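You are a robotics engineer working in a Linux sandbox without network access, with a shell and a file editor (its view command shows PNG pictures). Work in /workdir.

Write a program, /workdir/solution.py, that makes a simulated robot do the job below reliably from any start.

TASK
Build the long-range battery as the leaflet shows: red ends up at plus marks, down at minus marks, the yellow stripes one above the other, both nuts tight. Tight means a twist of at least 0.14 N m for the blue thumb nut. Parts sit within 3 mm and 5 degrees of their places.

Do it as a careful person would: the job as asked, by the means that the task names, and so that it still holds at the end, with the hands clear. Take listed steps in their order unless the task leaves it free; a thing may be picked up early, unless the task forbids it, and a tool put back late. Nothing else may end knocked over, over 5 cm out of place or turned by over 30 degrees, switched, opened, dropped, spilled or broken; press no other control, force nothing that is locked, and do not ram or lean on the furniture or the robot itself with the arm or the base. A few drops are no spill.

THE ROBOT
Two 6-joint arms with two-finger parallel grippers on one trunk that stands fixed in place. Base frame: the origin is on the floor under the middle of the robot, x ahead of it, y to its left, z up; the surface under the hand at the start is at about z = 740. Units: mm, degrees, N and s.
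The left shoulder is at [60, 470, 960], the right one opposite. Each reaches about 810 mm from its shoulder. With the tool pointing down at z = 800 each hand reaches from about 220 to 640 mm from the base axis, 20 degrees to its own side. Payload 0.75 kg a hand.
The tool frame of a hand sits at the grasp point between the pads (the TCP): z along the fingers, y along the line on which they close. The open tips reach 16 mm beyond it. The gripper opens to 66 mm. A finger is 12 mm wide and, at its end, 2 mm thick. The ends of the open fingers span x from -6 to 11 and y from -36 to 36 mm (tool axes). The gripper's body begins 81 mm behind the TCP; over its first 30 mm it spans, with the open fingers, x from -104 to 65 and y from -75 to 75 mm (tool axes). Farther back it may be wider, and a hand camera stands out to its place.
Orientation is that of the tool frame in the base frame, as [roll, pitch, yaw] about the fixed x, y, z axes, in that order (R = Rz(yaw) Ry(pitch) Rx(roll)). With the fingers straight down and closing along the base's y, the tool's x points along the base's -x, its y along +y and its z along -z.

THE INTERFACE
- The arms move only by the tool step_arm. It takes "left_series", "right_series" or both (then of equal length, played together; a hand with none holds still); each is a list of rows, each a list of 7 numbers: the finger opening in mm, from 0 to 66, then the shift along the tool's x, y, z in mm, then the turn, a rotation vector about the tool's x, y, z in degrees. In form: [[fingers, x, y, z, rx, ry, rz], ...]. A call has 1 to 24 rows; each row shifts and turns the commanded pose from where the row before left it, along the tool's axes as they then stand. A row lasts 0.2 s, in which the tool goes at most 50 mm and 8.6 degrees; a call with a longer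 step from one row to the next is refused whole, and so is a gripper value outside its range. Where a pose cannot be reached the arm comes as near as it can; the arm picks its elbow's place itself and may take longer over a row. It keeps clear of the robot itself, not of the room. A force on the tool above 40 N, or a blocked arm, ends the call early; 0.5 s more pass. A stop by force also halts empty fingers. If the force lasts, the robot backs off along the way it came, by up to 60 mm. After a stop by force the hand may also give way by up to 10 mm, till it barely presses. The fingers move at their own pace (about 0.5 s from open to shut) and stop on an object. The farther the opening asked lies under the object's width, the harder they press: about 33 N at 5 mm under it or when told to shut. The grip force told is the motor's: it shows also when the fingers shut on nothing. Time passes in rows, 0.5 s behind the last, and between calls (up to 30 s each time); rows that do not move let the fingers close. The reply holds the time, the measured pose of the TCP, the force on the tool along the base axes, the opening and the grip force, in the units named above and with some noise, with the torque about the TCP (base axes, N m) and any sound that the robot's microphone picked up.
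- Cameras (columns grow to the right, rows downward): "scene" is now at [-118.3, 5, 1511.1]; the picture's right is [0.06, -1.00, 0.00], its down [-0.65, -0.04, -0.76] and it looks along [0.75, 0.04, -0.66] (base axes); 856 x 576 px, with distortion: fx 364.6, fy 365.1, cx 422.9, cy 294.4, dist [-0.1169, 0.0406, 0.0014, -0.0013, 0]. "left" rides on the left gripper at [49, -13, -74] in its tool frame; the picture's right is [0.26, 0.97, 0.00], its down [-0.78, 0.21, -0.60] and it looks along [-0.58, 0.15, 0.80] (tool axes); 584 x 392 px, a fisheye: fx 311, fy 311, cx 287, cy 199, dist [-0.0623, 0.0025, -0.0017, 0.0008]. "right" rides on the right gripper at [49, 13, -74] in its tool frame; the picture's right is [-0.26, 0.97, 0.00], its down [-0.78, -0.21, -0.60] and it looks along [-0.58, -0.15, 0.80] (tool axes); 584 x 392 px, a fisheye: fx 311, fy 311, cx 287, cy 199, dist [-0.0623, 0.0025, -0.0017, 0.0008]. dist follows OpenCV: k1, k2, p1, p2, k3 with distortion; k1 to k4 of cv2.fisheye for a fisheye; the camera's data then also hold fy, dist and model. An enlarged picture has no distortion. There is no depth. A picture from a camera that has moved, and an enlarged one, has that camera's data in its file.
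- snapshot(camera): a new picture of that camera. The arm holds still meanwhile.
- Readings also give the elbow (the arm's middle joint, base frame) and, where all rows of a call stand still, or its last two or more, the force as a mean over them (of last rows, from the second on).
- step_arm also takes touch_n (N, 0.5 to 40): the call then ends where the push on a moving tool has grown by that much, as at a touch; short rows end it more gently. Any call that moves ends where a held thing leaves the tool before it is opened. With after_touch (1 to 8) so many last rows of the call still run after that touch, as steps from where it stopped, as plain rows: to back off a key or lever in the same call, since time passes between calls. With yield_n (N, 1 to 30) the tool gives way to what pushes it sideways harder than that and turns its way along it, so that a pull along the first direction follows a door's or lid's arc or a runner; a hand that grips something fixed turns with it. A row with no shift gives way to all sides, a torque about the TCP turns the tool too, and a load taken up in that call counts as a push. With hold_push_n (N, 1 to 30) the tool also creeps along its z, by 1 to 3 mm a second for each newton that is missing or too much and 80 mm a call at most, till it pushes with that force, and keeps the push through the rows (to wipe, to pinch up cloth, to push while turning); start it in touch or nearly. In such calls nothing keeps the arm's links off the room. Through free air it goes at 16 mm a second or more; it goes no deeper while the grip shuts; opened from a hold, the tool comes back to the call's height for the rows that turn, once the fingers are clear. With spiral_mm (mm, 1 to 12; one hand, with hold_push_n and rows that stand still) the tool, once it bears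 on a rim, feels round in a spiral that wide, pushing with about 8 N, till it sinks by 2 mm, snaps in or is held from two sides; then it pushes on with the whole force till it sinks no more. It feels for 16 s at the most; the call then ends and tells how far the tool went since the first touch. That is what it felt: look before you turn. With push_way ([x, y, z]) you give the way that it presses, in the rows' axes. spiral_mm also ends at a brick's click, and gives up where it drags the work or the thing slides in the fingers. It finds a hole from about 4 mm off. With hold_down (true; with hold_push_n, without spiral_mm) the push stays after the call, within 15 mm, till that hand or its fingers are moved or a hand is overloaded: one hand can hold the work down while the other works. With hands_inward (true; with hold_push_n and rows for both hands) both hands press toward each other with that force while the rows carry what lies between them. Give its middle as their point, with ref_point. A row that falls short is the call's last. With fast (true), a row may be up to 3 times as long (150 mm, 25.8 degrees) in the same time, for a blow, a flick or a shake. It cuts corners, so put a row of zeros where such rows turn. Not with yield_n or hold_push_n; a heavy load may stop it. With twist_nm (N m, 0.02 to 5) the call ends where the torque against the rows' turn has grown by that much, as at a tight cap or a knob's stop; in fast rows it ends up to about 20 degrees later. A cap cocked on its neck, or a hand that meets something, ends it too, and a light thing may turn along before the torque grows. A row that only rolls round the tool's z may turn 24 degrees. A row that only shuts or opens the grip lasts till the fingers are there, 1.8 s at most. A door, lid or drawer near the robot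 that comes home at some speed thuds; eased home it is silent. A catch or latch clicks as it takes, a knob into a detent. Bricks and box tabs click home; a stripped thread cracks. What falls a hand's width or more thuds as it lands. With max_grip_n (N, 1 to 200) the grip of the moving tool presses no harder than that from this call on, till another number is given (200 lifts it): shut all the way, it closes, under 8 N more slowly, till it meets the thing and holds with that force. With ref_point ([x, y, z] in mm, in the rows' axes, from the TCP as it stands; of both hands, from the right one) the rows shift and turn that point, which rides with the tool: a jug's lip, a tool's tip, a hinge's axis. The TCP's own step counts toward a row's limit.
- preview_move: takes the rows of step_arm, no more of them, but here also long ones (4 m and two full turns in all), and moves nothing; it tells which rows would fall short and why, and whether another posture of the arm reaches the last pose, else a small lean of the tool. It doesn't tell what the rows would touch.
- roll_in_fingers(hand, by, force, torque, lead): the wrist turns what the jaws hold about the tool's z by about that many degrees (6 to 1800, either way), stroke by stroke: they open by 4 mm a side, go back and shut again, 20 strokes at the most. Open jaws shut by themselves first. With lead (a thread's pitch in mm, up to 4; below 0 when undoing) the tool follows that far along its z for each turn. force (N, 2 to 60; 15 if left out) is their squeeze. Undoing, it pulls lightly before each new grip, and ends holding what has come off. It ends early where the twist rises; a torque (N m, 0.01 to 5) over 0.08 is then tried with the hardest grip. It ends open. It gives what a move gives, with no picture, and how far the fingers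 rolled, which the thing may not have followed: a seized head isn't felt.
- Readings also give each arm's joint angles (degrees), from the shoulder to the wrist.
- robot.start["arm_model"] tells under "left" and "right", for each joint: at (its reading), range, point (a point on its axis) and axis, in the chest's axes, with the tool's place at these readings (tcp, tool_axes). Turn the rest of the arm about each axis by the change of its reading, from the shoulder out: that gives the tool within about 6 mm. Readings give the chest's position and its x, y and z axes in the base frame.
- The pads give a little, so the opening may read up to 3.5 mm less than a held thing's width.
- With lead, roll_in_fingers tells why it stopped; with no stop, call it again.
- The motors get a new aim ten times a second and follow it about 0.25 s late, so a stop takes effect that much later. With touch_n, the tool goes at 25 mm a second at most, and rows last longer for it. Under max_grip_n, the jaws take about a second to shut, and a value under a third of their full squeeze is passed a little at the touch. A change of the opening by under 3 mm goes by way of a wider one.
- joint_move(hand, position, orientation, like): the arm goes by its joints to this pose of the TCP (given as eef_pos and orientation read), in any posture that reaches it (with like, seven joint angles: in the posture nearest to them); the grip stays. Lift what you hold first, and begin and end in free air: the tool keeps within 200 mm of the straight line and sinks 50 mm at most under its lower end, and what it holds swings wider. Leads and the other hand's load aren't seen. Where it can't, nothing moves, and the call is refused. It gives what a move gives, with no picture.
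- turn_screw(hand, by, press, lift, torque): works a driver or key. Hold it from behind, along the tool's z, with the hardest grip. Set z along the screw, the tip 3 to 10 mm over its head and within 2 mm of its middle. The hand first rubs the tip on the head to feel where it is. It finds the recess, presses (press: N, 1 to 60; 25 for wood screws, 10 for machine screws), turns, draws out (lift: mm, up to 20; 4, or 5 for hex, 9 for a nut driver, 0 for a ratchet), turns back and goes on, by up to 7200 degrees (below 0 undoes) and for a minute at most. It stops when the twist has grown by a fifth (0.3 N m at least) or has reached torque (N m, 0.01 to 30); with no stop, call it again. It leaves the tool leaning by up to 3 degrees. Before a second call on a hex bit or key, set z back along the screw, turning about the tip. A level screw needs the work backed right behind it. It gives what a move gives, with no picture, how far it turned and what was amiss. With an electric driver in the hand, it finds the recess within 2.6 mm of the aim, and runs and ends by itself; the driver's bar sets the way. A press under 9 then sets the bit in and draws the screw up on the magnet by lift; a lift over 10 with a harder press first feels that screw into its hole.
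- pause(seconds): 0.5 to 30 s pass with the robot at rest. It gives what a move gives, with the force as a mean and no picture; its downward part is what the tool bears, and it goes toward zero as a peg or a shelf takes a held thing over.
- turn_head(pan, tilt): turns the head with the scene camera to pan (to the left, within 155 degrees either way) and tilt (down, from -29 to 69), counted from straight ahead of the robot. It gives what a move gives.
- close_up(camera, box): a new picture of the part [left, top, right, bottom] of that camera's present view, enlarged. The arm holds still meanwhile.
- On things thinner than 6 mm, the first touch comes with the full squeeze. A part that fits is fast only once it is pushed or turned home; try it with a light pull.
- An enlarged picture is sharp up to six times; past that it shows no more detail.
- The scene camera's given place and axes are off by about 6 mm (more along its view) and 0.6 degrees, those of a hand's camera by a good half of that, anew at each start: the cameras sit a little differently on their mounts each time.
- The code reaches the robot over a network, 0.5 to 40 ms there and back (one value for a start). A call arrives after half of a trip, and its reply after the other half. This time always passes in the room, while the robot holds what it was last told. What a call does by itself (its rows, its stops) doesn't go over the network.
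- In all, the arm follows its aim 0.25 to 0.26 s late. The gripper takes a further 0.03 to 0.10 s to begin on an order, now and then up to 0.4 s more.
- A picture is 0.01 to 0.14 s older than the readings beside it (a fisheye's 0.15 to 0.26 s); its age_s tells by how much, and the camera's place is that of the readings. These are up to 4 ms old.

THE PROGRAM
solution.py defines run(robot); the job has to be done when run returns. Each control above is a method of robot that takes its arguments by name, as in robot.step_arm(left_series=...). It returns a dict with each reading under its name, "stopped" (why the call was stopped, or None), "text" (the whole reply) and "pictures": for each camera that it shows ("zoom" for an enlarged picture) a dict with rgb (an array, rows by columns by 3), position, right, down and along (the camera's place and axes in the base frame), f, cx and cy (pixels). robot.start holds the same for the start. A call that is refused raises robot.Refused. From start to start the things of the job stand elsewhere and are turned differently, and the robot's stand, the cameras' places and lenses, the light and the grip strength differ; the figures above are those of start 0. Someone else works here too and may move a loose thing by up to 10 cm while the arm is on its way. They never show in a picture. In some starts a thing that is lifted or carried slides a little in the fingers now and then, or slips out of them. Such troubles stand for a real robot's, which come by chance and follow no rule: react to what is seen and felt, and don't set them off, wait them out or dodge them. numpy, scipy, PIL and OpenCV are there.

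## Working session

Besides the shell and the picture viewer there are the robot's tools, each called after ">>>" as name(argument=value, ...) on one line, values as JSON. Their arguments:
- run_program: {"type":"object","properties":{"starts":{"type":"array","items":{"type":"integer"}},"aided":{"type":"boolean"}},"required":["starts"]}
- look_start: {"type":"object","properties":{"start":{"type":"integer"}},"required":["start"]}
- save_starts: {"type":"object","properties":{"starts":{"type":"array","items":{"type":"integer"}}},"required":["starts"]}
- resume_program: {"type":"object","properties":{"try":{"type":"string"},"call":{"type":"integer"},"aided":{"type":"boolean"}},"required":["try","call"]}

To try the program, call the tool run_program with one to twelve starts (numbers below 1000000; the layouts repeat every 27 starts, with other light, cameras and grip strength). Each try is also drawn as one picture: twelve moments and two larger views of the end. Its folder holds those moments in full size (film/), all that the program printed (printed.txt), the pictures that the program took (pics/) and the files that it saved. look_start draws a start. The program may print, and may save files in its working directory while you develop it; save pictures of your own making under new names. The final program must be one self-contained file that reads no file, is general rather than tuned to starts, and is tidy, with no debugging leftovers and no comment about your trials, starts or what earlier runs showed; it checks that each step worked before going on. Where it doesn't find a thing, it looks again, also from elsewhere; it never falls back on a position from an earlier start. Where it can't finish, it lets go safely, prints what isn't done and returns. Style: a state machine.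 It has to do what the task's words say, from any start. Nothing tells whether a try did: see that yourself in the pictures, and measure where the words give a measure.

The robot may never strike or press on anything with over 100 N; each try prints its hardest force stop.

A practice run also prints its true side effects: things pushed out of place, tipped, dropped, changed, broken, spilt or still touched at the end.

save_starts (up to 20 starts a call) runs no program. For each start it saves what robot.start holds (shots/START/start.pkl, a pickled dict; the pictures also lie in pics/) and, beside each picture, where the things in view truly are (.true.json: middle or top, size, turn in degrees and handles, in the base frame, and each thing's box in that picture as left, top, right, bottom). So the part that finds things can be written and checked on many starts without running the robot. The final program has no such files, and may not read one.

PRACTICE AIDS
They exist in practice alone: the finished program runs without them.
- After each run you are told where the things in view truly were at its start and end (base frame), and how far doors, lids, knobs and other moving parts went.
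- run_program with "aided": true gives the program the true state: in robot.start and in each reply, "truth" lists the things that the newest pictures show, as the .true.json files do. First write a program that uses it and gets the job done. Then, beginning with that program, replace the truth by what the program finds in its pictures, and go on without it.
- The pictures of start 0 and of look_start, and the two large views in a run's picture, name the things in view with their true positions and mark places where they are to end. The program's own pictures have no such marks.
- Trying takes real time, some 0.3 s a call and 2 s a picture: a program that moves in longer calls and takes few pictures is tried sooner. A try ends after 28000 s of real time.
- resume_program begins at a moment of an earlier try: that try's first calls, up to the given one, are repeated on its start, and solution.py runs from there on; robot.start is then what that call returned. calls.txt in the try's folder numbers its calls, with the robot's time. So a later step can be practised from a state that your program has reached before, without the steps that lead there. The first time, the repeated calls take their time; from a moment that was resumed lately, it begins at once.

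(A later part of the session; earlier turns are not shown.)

```bash
cd /workdir && cat runs/024_start6/dev.txt | cut -c1-150
```

```text
#0 t0 STATE prepare left
#4 t4   mount True [ 51.1 -14.5 -78. ]
#8 t8   mount True [ 50.8  10.6 -72.5]
#10 t10 STATE survey left
#12 t10   holder [523.1  79.8] 178 [('rack', 521, 263), ('rack', 417, -80), ('lid', 521, 488), ('red-d', 521, 220), ('red-d', 443, -115), ('red-d', 39
#12 t10 STATE choose left
#12 t10   move holder left c38 [523.1  79.8 740. ] [-42.  61.  47.  -5.  65.  36.] -> [290. -40. 740.] [-62.  53.  62.  -8.  67. 107.] None
#12 t10 STATE calibrate left
#16 t23  see calibrate q0.80 n442 s55 [515.1  87.5 738. ] d [-8.   7.7 -2. ] [-1.5 -2.  -0.7]
#16 t23   cal [-0.   0.  -0.1  0.2 -2.5 -0.8 -5.   1.8 -0.6  0.  -0. ]
#18 t27  see calibrate q0.94 n422 s15 [524.   77.7 741. ] d [ 0.8 -2.2  1. ] [ 0.1  0.3 -0.1]
#18 t27   cal [ 0.3 -0.2  0.5 -0.3 -2.8 -0.5 -5.3  0.5  0.5  0.3 -0.2]
#21 t34  see calibrate q0.92 n434 s15 [523.3  80.  740.1] d [0.2 0.2 0.1] [-0.2  0.1  0.1]
#21 t34   cal [ 0.2 -0.1  0.4 -0.3 -2.8 -0.5 -5.1  0.9  0.3  0.1 -0.3]
#23 t40 STATE choose left
#23 t40   move holder left c38 [523.1  79.8 740. ] [-42.  62.  45.  -5.  69.  37.] -> [290. -40. 740.] [-61.  54.  60.  -8.  70. 108.] None
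#23 t40 STATE fetch left
#26 t50  see sight_holder q0.82 n444 s30 [524.   79.6 740. ] d [ 0.9 -0.2 -0. ] [ 0.   0.1 -0. ]
#28 t52  see sight_holder q0.81 n600 s10 [523.1  80.6 738.9] d [-0.9  1.1 -1.1] [-0.2 -0.2  0.1]
#30 t56   grip 4.0 at [474.8  70.  813.8]
#31 t57 STATE carry left
#33 t62 STATE set_down left
#38 t69 STATE survey left
#43 t78   holder [287.9 -39.5] 90 [('rack', 521, 263), ('rack', 417, -80), ('lid', 521, 488), ('red-d', 521, 220), ('red-d', 443, -114), ('red-d', 393
#43 t78 STATE choose left
#43 t78   move red-up cell left c0 [449.1 157.6 740. ] [-39.  52.  65.  -0.  65.   7.] -> [266.  -14.4 745. ] [-67.  56.  56.  -0.  70.  39.] [25. 22.
#43 t78 STATE calibrate left
#47 t92  see calibrate q0.57 n371 s55 [288.9 -38.4 740.2] d [1.1 1.1 0.2] [ 0.1 -0.2  0. ]
#47 t92   cal [-0.1  0.1 -0.  -0.  -2.7 -0.8 -4.3  2.6 -0.8  0.  -0. ]
#49 t96  see calibrate q0.96 n452 s15 [287.4 -41.7 740.1] d [-0.5 -2.2  0.1] [-0.   0.4 -0. ]
#49 t96   cal [ 0.3  0.2  0.5 -0.3 -2.9 -0.4 -6.1  0.9  0.6 -0.1 -0.3]
#52 t102  see calibrate q0.92 n448 s15 [288.5 -39.7 739.9] d [ 0.6 -0.2 -0.1] [-0.1  0.1  0.1]
#52 t102   cal [ 0.2  0.1  0.6 -0.3 -2.9 -0.5 -5.3  0.7  0.3 -0.1 -0.3]
#54 t108 STATE choose left
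#54 t108   move red-up cell left c0 [449.1 157.6 740. ] [-39.  52.  65.   0.  65.   7.] -> [266.  -14.4 745. ] [-67.  57.  56.   0.  70.  39.] [25. 22
#54 t108 STATE fetch left
#57 t113  see sight q0.85 n152 s30 [445.9 157.1 742.3] d [-3.2 -0.5  2.3] [-0.1  0.3 -0. ]
#59 t115  see sight q0.91 n228 s12 [446.8 156.1 742.2] d [ 0.9 -1.  -0.1] [ 0.1 -0.3 -0. ]
#61 t118   grip 20.0 at [448.5 153.  809.9]
#62 t120 STATE carry left
#65 t124  see sight_load q0.91 n303 s6 [264.4 -13.3 848.6] d [ 0.1  0.1 -0.7] [ 1.2  0.1 -0.1]
#65 t124 STATE insert left
#66 t124  see sight_holder q0.74 n450 s25 [288.2 -39.3 740.1] d [0.3 0.2 0. ] [ 0.1 -0.1  0.1]
#68 t125  see sight_holder q0.75 n522 s8 [287.9 -39.5 740. ] d [-0.3 -0.2 -0. ] [0. 0. 0.]
#71 t128  see sight_holder q0.79 n614 s0 [287.9 -39.6 740.1] d [ 0.  -0.1  0.1] [-0.1 -0.  -0.1]
#81 t140   aim 0.8 calls 10 elbow 53 [0.09, -0.12, 0.01, -0.07, -0.02, 0.06]
#82 t142   dip 1.1
#83 t143 PRINT red-up cell built in
#86 t147 STATE survey left
#91 t154   holder [287.7 -39.9] 90 [('rack', 521, 263), ('rack', 417, -80), ('lid', 521, 488), ('red-d', 521, 220), ('red-d', 443, -114), ('red-d', 39
#91 t154 STATE choose left
#91 t154   move red-up cell left c0 [438.9 365.9 740. ] [-15.  32. 103.   0.  40.   0.] -> [309.7 -40.  745. ] [-64.  60.  50.   1.  65.  -3.] [  0. -
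#91 t154 STATE fetch left
#94 t158  see sight q0.89 n172 s30 [434.4 364.3 741.4] d [-4.6 -1.6  1.4] [0.1 0.4 0. ]
#96 t160  see sight q0.89 n251 s12 [436.2 362.8 741.2] d [ 1.8 -1.5 -0.2] [-0.2 -0.3  0. ]
#98 t164   grip 20.0 at [438.6 362.6 810.3]
#99 t165 STATE carry left
#102 t170  see sight_load q0.74 n314 s6 [307.1 -40.7 849.8] d [-0.5 -0.2 -0.4] [-0.7  0.   0. ]
#102 t170 STATE insert left
#103 t170  see sight_holder q0.70 n554 s25 [287.8 -39.3 740.3] d [0.1 0.5 0.3] [ 0.1 -0.2  0.1]
#105 t172  see sight_holder q0.75 n708 s8 [287.4 -39.1 740.1] d [-0.4  0.3 -0.2] [ 0.  -0.1  0. ]
#108 t175  see sight_holder q0.77 n750 s0 [287.4 -39.3 740.1] d [ 0.1 -0.3 -0. ] [ 0.   0.1 -0.1]
#117 t185   aim 2.0 calls 9 elbow 49 [0.04, -0.11, -0.07, -0.11, 0.12, 0.02]
#118 t185  see sight_holder q0.79 n749 s0 [286.6 -38.7 740.2] d [-0.9  0.7  0.2] [ 0.2 -0.1  0.1]
#124 t192   aim 0.7 calls 6 elbow 49 [0.04, -0.11, -0.07, -0.11, 0.12, 0.02]
#125 t194   dip 2.2
#126 t196 PRINT red-up cell built in
#129 t200 STATE survey left
#134 t208   holder [287.5 -39.2] 90 [('rack', 521, 263), ('rack', 417, -80), ('lid', 521, 488), ('red-d', 521, 220), ('red-d', 443, -114), ('red-d', 3
#134 t208 STATE choose left
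#134 t208   move red-up cell left c0 [362.7  97.  740. ] [-51.  44.  80.   1.  50.  -6.] -> [265.6 -64.2 745. ] [-68.  61.  48.  -1.  66.   8.] [-25. 
#134 t208 STATE fetch left
#137 t214  see sight q0.90 n158 s30 [360.8  96.9 741.7] d [-1.9 -0.2  1.7] [-0.1  0.1 -0. ]
#139 t215  see sight q0.91 n248 s12 [361.   96.8 741.1] d [ 0.2 -0.1 -0.6] [ 0.  -0.1  0. ]
#141 t219   grip 20.0 at [362.9  97.3 809.9]
#142 t221 STATE carry left
#145 t224  see sight_load q0.71 n316 s6 [264.4 -65.6 853. ] d [ 0.2 -0.2  0.3] [-1.3 -0.   0. ]
#145 t224 STATE insert left
#146 t224  see sight_holder q0.69 n597 s25 [287.8 -38.8 740.1] d [0.3 0.4 0.1] [ 0.  -0.1 -0.1]
#148 t226  see sight_holder q0.71 n775 s8 [287.6 -38.9 740.2] d [-0.2 -0.1  0.1] [-0.1 -0.   0. ]
#151 t229  see sight_holder q0.73 n861 s0 [286.6 -36.7 738.3] d [-0.9  2.2 -1.8] [ 0.3 -0.5  0. ]
#158 t238   aim 1.2 calls 7 elbow 49 [0.14, -0.07, -0.09, -0.04, 0.08, 0.13]
#159 t238  see sight_holder q0.73 n859 s0 [287.7 -39.1 740.2] d [ 1.  -2.4  1.9] [-0.2  0.4 -0. ]
#171 t252   aim 1.3 calls 12 elbow 47 [0.14, -0.07, -0.09, -0.04, 0.08, 0.13]
#172 t252  see sight_holder q0.73 n886 s0 [287.6 -38.5 740.2] d [-0.1  0.7 -0. ] [ 0.1 -0.1 -0. ]
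#184 t266   aim 2.8 calls 12 elbow 49 [0.14, -0.07, -0.09, -0.04, 0.08, 0.13]
#185 t268   dip 0.4
#186 t270 PRINT red-up cell built in
#189 t273 STATE survey left
#194 t281   holder [287.7 -39.3] 90 [('rack', 521, 263), ('rack', 417, -80), ('lid', 521, 488), ('red-d', 521, 220), ('red-d', 443, -114), ('red-d', 3
#194 t281 STATE choose left
#194 t281   move red-down cell left c1 [521.2 220.5 745. ] [-28.  51.  66.  -0.  57.   4.] -> [265.7 -39.4 745. ] [-67.  56.  57.  -4.  62.  26.] [ 0.
#194 t281 STATE fetch left
#197 t286  see sight q0.82 n157 s30 [518.7 218.6 746.3] d [-2.5 -1.9  1.3] [ 0.1 -0.3 -0. ]
#199 t288  see sight q0.92 n188 s12 [518.  218.2 745.8] d [-0.7 -0.4 -0.6] [-0.2  0.3 -0. ]
#201 t292   grip 20.0 at [519.1 216.4 812.4]
#202 t293 STATE carry left
#205 t298  see sight_load q0.80 n355 s6 [265.6 -41.1 850.3] d [-0.5 -0.  -0.1] [ 0.7  0.1 -0. ]
#205 t298 STATE insert left
#206 t298  see sight_holder q0.70 n624 s25 [288.  -38.6 740.2] d [0.4 0.7 0.1] [-0.  -0.1 -0.3]
#208 t299  see sight_holder q0.75 n758 s8 [287.8 -38.8 740.1] d [-0.2 -0.2 -0.1] [0. 0. 0.]
#211 t302  see sight_holder q0.78 n821 s0 [287.9 -38.5 740.2] d [0.2 0.3 0.1] [-0.  -0.1 -0.1]
#223 t316   aim 0.6 calls 12 elbow 56 [0.15, -0.25, 0.04, -0.06, 0.01, 0.15]
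#224 t318   dip 2.5
#225 t319 PRINT red-down cell built in
#228 t324 STATE survey left
#233 t331   holder [287.7 -39.3] 90 [('rack', 520, 263), ('rack', 417, -80), ('lid', 521, 488), ('red-d', 443, -114), ('red-d', 393, -46), ('nut', 482
#233 t331 STATE choose left
#233 t331   move red-down cell right c1 [393.2 -46.2 745. ] [52. 53. 63. -0. 56.  1.] -> [309.6 -14.2 745. ] [ 60.  50.  69.   5.  54. -33.] [ 25. -22
#233 t331 STATE calibrate right
#237 t338  see calibrate q0.73 n552 s55 [280.1 -43.8 739.5] d [-7.6 -4.5 -0.6] [ 1.9 -0.1 -2.1]
#237 t338   cal [ 0.3 -0.  -0.1 -1.7 -0.7 -1.2 -2.   3.4 -0.1 -0.  -0. ]
#239 t343  see calibrate q0.87 n555 s15 [289.  -39.  739.7] d [ 1.3  0.3 -0.3] [-0.4 -0.1 -0.4]
#239 t343   cal [ 1.   0.2 -0.4 -2.  -0.5 -0.6  2.1  0.4 -0.1  0.2  0.1]
#242 t350  see calibrate q0.84 n565 s15 [287.5 -39.4 739.8] d [-0.2 -0.1 -0.2] [ 0.1 -0.   0. ]
#242 t350   cal [ 1.   0.3 -0.5 -2.  -0.5 -0.6  1.6  0.4 -0.1  0.2  0.1]
#245 t357 STATE choose right
#245 t357   move red-down cell right c1 [393.2 -46.2 745. ] [51. 58. 53.  2. 70.  1.] -> [309.8 -64.2 745. ] [ 58.  46.  75.   2.  59. -31.] [-25. -22
#245 t357 STATE fetch right
#248 t362  see sight q0.81 n141 s30 [391.4 -46.3 747.2] d [-1.7 -0.1  2.2] [-0.  -0.2 -0. ]
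#250 t364  see sight q0.87 n227 s12 [391.5 -46.3 746.7] d [ 0.1  0.  -0.5] [ 0.  0. -0.]
#252 t368   grip 20.0 at [393.4 -44.9 816.1]
#253 t369 STATE carry right
#256 t372  see sight_load q0.82 n345 s6 [307.8 -65.5 845.1] d [-0.1 -0.1 -0.2] [ 0.5  0.2 -0. ]
#256 t372 STATE insert right
#257 t372  see sight_holder q0.81 n523 s25 [287.3 -39.  740.7] d [-0.3  0.2  0.6] [ 0.4 -0.2 -0. ]
#259 t374  see sight_holder q0.80 n632 s8 [287.3 -39.5 740.5] d [-0.1 -0.5 -0.2] [ 0.  0. -0.]
#262 t377  see sight_holder q0.83 n642 s0 [287.4 -39.3 740.5] d [0.1 0.2 0. ] [-0.1  0.1 -0. ]
#268 t384   aim 2.9 calls 6 elbow 75 [0.04, -0.06, -0.25, 0.02, 0.14, 0.07]
#269 t384  see sight_holder q0.84 n638 s0 [287.9 -38.6 740.5] d [0.5 0.7 0. ] [-0.1 -0.1  0. ]
#269 t384   aim 0.3 calls 0 elbow 75 [0.04, -0.06, -0.25, 0.02, 0.14, 0.07]
#270 t386   dip -0.6
#271 t387 PRINT red-down cell built in
#274 t391 STATE survey right
#278 t397   holder [287.7 -39.1] 90 [('rack', 520, 263), ('rack', 417, -80), ('lid', 521, 488), ('red-d', 443, -115), ('nut', 482, -306), ('nut', 532,
#278 t397 STATE choose right
#278 t397   move red-down cell right c1 [ 442.9 -114.8  745. ] [42. 49. 70.  1. 53.  8.] -> [309.6 -14.  745. ] [ 59.  50.  70.   7.  55. -32.] [ 25. 
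#278 t397 STATE fetch right
#281 t403  see sight q0.87 n159 s30 [ 442.  -115.   747.3] d [-1.  -0.2  2.3] [ 0.1 -0.2  0. ]
#283 t405  see sight q0.92 n198 s12 [ 441.2 -114.   745.8] d [-0.8  1.  -1.5] [-0.   0.2 -0. ]
#285 t408   grip 20.0 at [ 441.9 -112.1  815.5]
#286 t410 STATE carry right
#289 t414  see sight_load q0.88 n369 s6 [308.9 -13.6 849.7] d [-0.1 -0.4  0.5] [-1.1  0.   0. ]
#289 t414 STATE insert right
#290 t414  see sight_holder q0.78 n897 s25 [287.6 -39.5 740.5] d [-0.1 -0.4  0.4] [0.1 0.  0. ]
#292 t416  see sight_holder q0.80 n1052 s8 [287.3 -39.5 740.3] d [-0.3 -0.  -0.1] [ 0. -0.  0.]
#295 t419  see sight_holder q0.78 n1172 s0 [287.5 -39.1 740.2] d [ 0.2  0.4 -0.1] [-0.1 -0.   0. ]
#307 t433   aim 1.0 calls 12 elbow 68 [-0.11, -0.22, -0.01, 0.08, 0.09, -0.08]
#308 t433  see sight_holder q0.79 n1164 s0 [287.5 -39.1 740.3] d [-0.  -0.   0.1] [ 0.1  0.  -0. ]
#308 t433   aim 0.5 calls 0 elbow 68 [-0.11, -0.22, -0.01, 0.08, 0.09, -0.08]
#309 t435   dip 5.2
#311 t436  see sight_load q0.64 n367 s6 [308.1 -15.1 769.9] d [-0.3  0.1 -0.1] [ 0.3 -0.1 -0. ]
#313 t437  see sight_holder q0.79 n1170 s0 [287.5 -38.9 740. ] d [ 0.   0.1 -0.3] [-0.  -0.   0.1]
#325 t451   aim 1.5 calls 12 elbow 69 [-0.11, -0.22, -0.01, 0.08, 0.11, -0.08]
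#326 t451  see sight_holder q0.79 n1166 s0 [286.5 -40.1 740.2] d [-1.  -1.2  0.2] [ 0.2  0.2 -0. ]
#326 t451   aim 0.3 calls 0 elbow 69 [-0.11, -0.22, -0.01, 0.08, 0.11, -0.08]
#327 t452   dip 3.2
#328 t454 PRINT red-down cell built in
#331 t458 STATE survey right
#335 t464   holder [287.6 -39.1] 90 [('rack', 520, 263), ('rack', 415, -82), ('lid', 521, 488), ('nut', 482, -306), ('nut', 532, -184)]
#335 t464 STATE choose right
#335 t464   move lid left c2 [520.9 488.2 740. ] [  8.  52.  76. -17.  59. 114.] -> [287.7 -39.1 815. ] [-71.  57.  50.  15.  71. -75.] [0. 0.]
#335 t464 STATE fetch left
#338 t471  see sight q0.70 n349 s30 [518.7 483.8 739.8] d [-2.1 -4.4 -0.2] [-0.1  0.1  0.1]
#340 t472  see sight q0.92 n446 s12 [518.8 483.4 739.8] d [ 0.  -0.4  0. ] [-0.1 -0.1 -0. ]
#342 t476   grip 35.1 at [518.4 482.5 767.3]
#343 t478 STATE carry left
#347 t486  see sight_load q0.80 n428 s6 [334.2 -40.2 845.4] d [-0.1 -0.3 -0.4] [ 0.1 -0.1  0.1]
#347 t486 STATE insert left
#348 t486  see sight_holder q0.76 n948 s25 [287.5 -39.2 740.2] d [-0.2 -0.   0.1] [ 0.2 -0.  -0.1]
#351 t489  see sight_holder q0.66 n368 s0 [287.6 -38.8 740. ] d [ 0.1  0.4 -0.2] [-0.1 -0.  -0. ]
#363 t503   aim 1.0 calls 12 elbow 48 [0.05, -0.22, -0.02, 0.05, -0.07, 0.04]
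#364 t505   dip 7.8
#366 t506  see sight_load q0.78 n431 s6 [290.3 -46.5 836.3] d [-0. -0.  0.] [0. 0. 0.]
#368 t507  see sight_holder q0.67 n335 s0 [287.4 -38.9 740.1] d [-0.2 -0.1  0.1] [0.  0.  0.1]
#369 t509   aim 0.1 calls 1 elbow 49 [0.05, -0.22, -0.05, 0.05, -0.04, 0.04]
#370 t510   dip 7.1
#372 t511  see sight_load q0.79 n432 s6 [289.4 -41.9 835.1] d [ 0.  0. -0.] [-0. -0.  0.]
#374 t512  see sight_holder q0.66 n330 s0 [287.2 -37.9 740. ] d [-0.2  1.  -0.1] [ 0.  -0.2 -0.1]
#379 t518   aim 1.4 calls 5 elbow 50 [0.05, -0.22, -0.06, 0.05, -0.06, 0.04]
#380 t518  see sight_holder q0.66 n317 s0 [288.3 -38.  740.4] d [ 1.1 -0.1  0.3] [-0.1 -0.  -0.1]
#390 t530   aim 1.3 calls 10 elbow 49 [0.05, -0.22, -0.06, 0.05, -0.06, 0.04]
#391 t530  see sight_holder q0.68 n363 s0 [287.6 -39.2 741.2] d [-0.7 -1.2  0.8] [0.  0.1 0.1]
#397 t537   aim 1.5 calls 6 elbow 50 [0.05, -0.22, -0.06, 0.05, -0.06, 0.04]
#398 t538   dip 1.2
#399 t540 PRINT lid built in
#402 t544 STATE survey left
#407 t551   holder [287.7 -39.5] 90 [('rack', 520, 263), ('rack', 415, -82), ('nut', 532, -184), ('nut', 482, -306)]
#407 t551 STATE choose left
#407 t551   move nut right c1 [ 482.1 -306.5  740. ] [20. 49. 84.  2. 48.  7.] -> [279.    9.5 821.2] [  65.   53.   58.    2.   70. -158.] [49.  9.]
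#407 t551 STATE fetch right
#410 t556  see sight q0.96 n85 s30 [ 482.9 -304.9  740.3] d [0.7 1.6 0.3] [0.  0.1 0. ]
#412 t558  see sight q0.97 n127 s12 [ 482.7 -304.5  740.4] d [-0.1  0.3  0.1] [ 0.  -0.1 -0. ]
#414 t561   grip 17.3 at [ 484.  -304.1  758.7]
#415 t563 STATE carry right
#419 t571  see sight_load q0.93 n158 s6 [278.8  11.6 859.8] d [-0.2 -0.1 -0.5] [-0.3  0.3  0. ]
#419 t571 STATE insert right
#420 t571  see sight_holder q0.85 n264 s25 [287.4 -38.7 740.4] d [-0.2  0.7  0.3] [ 0.1 -0.4  0.3]
#423 t574  see sight_holder q0.83 n263 s0 [287.5 -39.  739.8] d [ 0.1 -0.3 -0.6] [ 0.1 -0.1 -0. ]
#435 t588   aim 1.3 calls 12 elbow 58 [-0.16, -0.16, -0.0, 0.13, 0.05, -0.08]
#436 t588  see sight_holder q0.88 n281 s0 [287.6 -38.7 739.9] d [0.1 0.3 0.1] [-0.  -0.1  0. ]
#440 t592   aim 1.5 calls 4 elbow 57 [-0.16, -0.16, -0.0, 0.13, 0.05, -0.08]
#441 t592  see sight_holder q0.86 n266 s0 [287.1 -39.3 740. ] d [-0.5 -0.6  0.1] [ 0.1  0.1 -0.1]
#452 t605   aim 0.6 calls 11 elbow 58 [-0.16, -0.16, -0.0, 0.13, 0.05, -0.08]
#453 t606   dip 2.7
#453 t606 PRINT nut built in
#453 t606 STATE start_nut right
#454 t612 STATE run_down right
#458 t617  see sight_holder q0.94 n336 s4 [289.2 -37.9 739.9] d [ 2.   1.5 -0. ] [-0.4  0.1  2.7]
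#462 t620  see sight_holder q0.88 n370 s4 [289.2 -38.7 740.1] d [ 0.1 -0.8  0.1] [-0.3  0.1 -0.2]
#466 t623  see sight_holder q0.89 n318 s4 [289.2 -39.4 740.1] d [-0.  -0.7  0.1] [ 0.2  0.2 -0.2]
#467 t624   grip 17.5 at [277.1   8.9 841. ]
#468 t633   spin True 159 Mz 0.1 g 17.5 trim [0.2, -0.17, -0.06] yaw 92.4
#472 t638  see sight_holder q0.90 n308 s4 [286.4 -38.5 739.8] d [-2.8  1.  -0.3] [ 0.1 -0.1 -0.3]
#473 t640   grip 17.5 at [276.1   9.9 844. ]
#474 t648   spin True 159 Mz 0.09 g 17.3 trim [0.2, -0.17, -0.06] yaw 92.1
#478 t653  see sight_holder q0.93 n318 s4 [287.5 -40.3 740.2] d [ 1.1 -1.8  0.4] [0.1 0.3 2.3]
#482 t656  see sight_holder q0.94 n333 s4 [287.4 -39.2 740.1] d [-0.1  1.1 -0.1] [ 0.  -0.1 -0. ]
#486 t658  see sight_holder q0.93 n325 s4 [288.  -37.5 740. ] d [ 0.6  1.7 -0.2] [-0.2 -0.3 -0.2]
#487 t660   grip 17.5 at [274.1   8.3 842.5]
#488 t667   spin True 159 Mz 0.06 g 17.5 trim [0.25, -0.16, -0.1] yaw 94.1
#492 t672  see sight_holder q0.94 n319 s4 [286.9 -36.2 740. ] d [-1.1  1.3  0.1] [-0.  -0.   1.3]
#493 t674   grip 17.6 at [273.6  10.2 843.4]
#494 t679   spin True 159 Mz 0.06 g 17.5 trim [0.25, -0.16, -0.1] yaw 95.5
#498 t685  see sight_holder q0.92 n301 s4 [285.1 -38.7 740. ] d [-1.8 -2.4 -0. ] [-0.   0.3 -2.5]
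#502 t688  see sight_holder q0.93 n324 s4 [285.9 -38.4 740.1] d [0.8 0.3 0.1] [ 0.1 -0.   1.8]
#503 t689   grip 17.6 at [272.    8.8 842.6]
#504 t696   spin True 159 Mz 0.11 g 17.6 trim [0.2, -0.2, 0.09] yaw 94.7
#508 t702  see sight_holder q0.94 n319 s4 [286.3 -38.4 740.5] d [0.4 0.1 0.4] [-0.2  0.   1.2]
#509 t703   grip 17.6 at [272.2   9.5 843.6]
#510 t707   spin True -25 Mz 0.08 g 17.6 trim [0.2, -0.2, 0.09] yaw 96.0
#510 t707 PRINT nut run down by 2049 degrees
#512 t710 STATE survey right
#516 t716   holder [283.2 -39. ] 93 [('rack', 520, 263), ('rack', 415, -82), ('nut', 532, -185), ('nut', 322, 10)]
#516 t716 STATE choose right
#516 t716   move nut right c1 [ 531.5 -184.5  740. ] [30. 65. 50.  2. 65. 62.] -> [277.2 -88.5 821.1] [  60.   37.   86.    2.   57. -167.] [-49.   9.
#516 t716 STATE fetch right
#519 t722  see sight q0.95 n81 s30 [ 531.5 -182.8  739.6] d [ 0.   1.7 -0.4] [ 0.   0.2 -0. ]
#521 t724  see sight q0.97 n127 s12 [ 530.9 -183.2  739.1] d [-0.6 -0.4 -0.5] [-0.  0. -0.]
#523 t728   grip 17.6 at [ 532.6 -185.4  757.8]
#524 t729 STATE carry right
#528 t739  see sight_load q0.91 n168 s6 [277.4 -87.7 861.5] d [-1.2  0.5  1.2] [0.1 2.2 0. ]
#528 t739 STATE insert right
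#529 t739  see sight_holder q0.97 n576 s25 [283.2 -38.4 740.7] d [0.  0.6 0.7] [ 0.  -0.2  0.1]
#532 t742  see sight_holder q0.98 n696 s0 [283.6 -38.4 740.4] d [ 0.4 -0.  -0.3] [-0.2 -0.  -0. ]
#535 t745   aim 1.6 calls 3 elbow 84 [-0.22, -0.12, -0.01, 0.13, 0.09, 0.03]
#536 t745  see sight_holder q0.98 n622 s0 [283.  -38.4 740.5] d [-0.6  0.   0.1] [0.2 0.  0. ]
#539 t749   aim 0.6 calls 3 elbow 84 [-0.22, -0.12, -0.01, 0.13, 0.09, 0.03]
#540 t750   dip 2.5
#540 t750 PRINT nut built in
#540 t750 STATE start_nut right
#541 t756 STATE run_down right
#545 t761  see sight_holder q0.95 n966 s4 [279.6 -39.2 740.2] d [-3.5 -0.9 -0.3] [ 0.  -0.   2.3]
#549 t764  see sight_holder q0.99 n945 s4 [279.5 -39.3 740.2] d [-0.  -0.1  0. ] [0.5 0.1 0. ]
#553 t767  see sight_holder q0.98 n744 s4 [279.2 -39.  740.6] d [-0.3  0.3  0.4] [-0.4 -0.2  0.3]
#557 t770  see sight_holder q0.98 n739 s4 [281.2 -39.7 740.4] d [ 1.9 -0.7 -0.1] [-0.1  0.1 -1.7]
#558 t771   grip 17.5 at [275.2 -90.5 843.7]
#559 t779   spin True 159 Mz 0.06 g 17.5 trim [0.22, -0.41, -0.02] yaw 94.5
#563 t784  see sight_holder q0.99 n946 s4 [278.4 -39.3 740.2] d [-2.8  0.4 -0.2] [0.6 0.2 0.2]
#564 t786   grip 17.6 at [274.7 -89.7 844. ]
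#565 t794   spin True 159 Mz 0.11 g 17.5 trim [0.22, -0.41, -0.02] yaw 94.7
#569 t799  see sight_holder q0.98 n943 s4 [278.3 -39.4 740.4] d [-0.1 -0.   0.1] [-0.7 -0.2 -0.8]
#573 t802  see sight_holder q0.99 n733 s4 [276.7 -40.7 740.1] d [-1.6 -1.3 -0.2] [0.3 0.2 0.4]
#574 t803   grip 17.6 at [272.5 -89.7 843.1]
#575 t812   spin True 159 Mz 0.08 g 17.6 trim [0.32, -0.23, 0.06] yaw 94.4
#579 t817  see sight_holder q0.99 n724 s4 [274.7 -39.9 740.3] d [-2.   0.8  0.2] [ 0.1  0.  -0.7]
#580 t819   grip 17.6 at [270.  -89.5 843.1]
#581 t826   spin True 159 Mz 0.08 g 17.6 trim [0.32, -0.23, 0.06] yaw 93.6
#585 t831  see sight_holder q0.98 n654 s4 [275.9 -40.7 740.2] d [ 1.2 -0.8 -0.2] [-0.1 -0.1 -1.2]
#586 t833   grip 17.5 at [268.9 -89.9 843.5]
#587 t840   spin True 159 Mz 0.07 g 17.5 trim [0.32, -0.23, 0.06] yaw 92.5
#591 t846  see sight_holder q0.97 n642 s4 [276.2 -41.8 740.1] d [ 0.3 -1.  -0. ] [-0.1  0.  -3. ]
#592 t847   grip 17.3 at [268.5 -89.5 843. ]
#593 t856   spin True 159 Mz 0.09 g 17.3 trim [0.32, -0.23, 0.06] yaw 89.4
#597 t862  see sight_holder q0.97 n646 s4 [273.4 -41.3 740.4] d [-2.8  0.4  0.2] [ 0.1 -0.2  2.1]
#598 t863   grip 17.1 at [266.3 -90.9 842.7]
#599 t863 !! step_arm stopped in row 4 (right hand): the torque grew by the amount asked; the commanded pose is  
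#599 t865   spin False -115 Mz -0.16 g 17.5 trim [0.32, -0.23, 0.06] yaw 91.5
#599 t865 PRINT nut run down by 2287 degrees
#601 t868 STATE reach_nut right
#608 t886  see sight_holder q0.98 n586 s25 [276.7 -41.6 739.8] d [ 3.3 -0.3 -0.2] [-0.2 -0.1 -4. ]
#609 t888 STATE tighten left
#613 t891  see sight_holder q0.98 n650 s4 [275.9 -41.2 739.7] d [-0.7  0.4 -0.1] [0.1 0.  0.1]
#614 t893   grip 17.5 at [269.9   8.1 842.3]
#615 t903   spin True -46 Mz 0.19 g 17.5 trim [0.0, 0.0, 0.0] yaw 87.6
#619 t906  see sight_holder q0.98 n658 s4 [280.2 -40.7 739.9] d [4.3 0.6 0.2] [-0.1  0.1  3. ]
#620 t908   grip 17.5 at [269.9   8.8 841.5]
#621 t908 !! step_arm stopped in row 19 (left hand): the torque grew by the amount asked; the commanded pose is  
#621 t915   spin False -73 Mz -0.22 g 15.7 trim [0.0, 0.0, 0.0] yaw 90.6
#621 t915 PRINT nut tight after 2250 degrees
#623 t918 STATE reach_nut left
#630 t937  see sight_holder q0.15 n851 s25 [262.6 -39.  750.3] d [-17.6   1.7  10.3] [ 0.6 -0.  -0. ]
#630 t937 PRINT reach_nut: the holder is not where it was
#630 t937 STATE recover right
#632 t940 STATE survey right
#638 t953   holder [268.9 -39. ] 71 [('rack', 416, -82), ('rack', 520, 263), ('nut', 327, 11)]
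#638 t953 STATE choose right
#638 t953   move nut right c1 [ 531.5 -184.5  740. ] [30. 65. 50.  2. 65. 62.] -> [277.2 -88.5 821.1] [  60.   37.   86.    2.   57. -167.] [-49.   9.
#638 t953 STATE reach_nut right
#643 t968  see sight_holder q0.98 n631 s25 [269.4 -37.4 740.4] d [0.5 1.5 0.4] [-0.  -0.4  0.3]
#644 t970 STATE tighten right
#648 t973  see sight_holder q0.97 n701 s4 [268.9 -38.6 740.2] d [-0.5 -1.2 -0.3] [-0.   0.1  0.1]
#652 t976  see sight_holder q0.97 n687 s4 [268.6 -37.9 740.2] d [-0.3  0.7  0.1] [ 0.  -0.1  0.6]
#653 t977   grip 17.5 at [244.7 -82.7 843.4]
#654 t977 !! step_arm stopped in row 15 (right hand): the torque grew by the amount asked; the commanded pose is 
#654 t982   spin False -100 Mz -0.28 g 16.6 trim [0.06, 0.02, 0.14] yaw 72.2
#654 t982 PRINT nut tight after 2347 degrees
#656 t985 STATE survey right
#661 t994   holder [269.1 -42.3] 60 [('rack', 416, -82), ('rack', 520, 263), ('nut', 337, 5)]
#661 t994 STATE choose right
#661 t994   move nut right c1 [ 531.5 -184.5  740. ] [30. 65. 50.  2. 65. 62.] -> [277.2 -88.5 821.1] [  60.   37.   86.    2.   57. -167.] [-49.   9.
#661 t994 STATE inspect right
#664 t1001  see sight_holder q0.82 n558 s25 [270.8 -42.7 740.3] d [ 1.7 -0.4  0.3] [ 0.2 -0.  -0.4]
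#664 t1001 PRINT [np.float64(0.0), np.float64(0.0), np.float64(0.0), np.float64(0.0), np.float64(0.2), np.float64(0.0), np.float64(0.81), np.float64(0
#666 t1007 PRINT the battery is built
```

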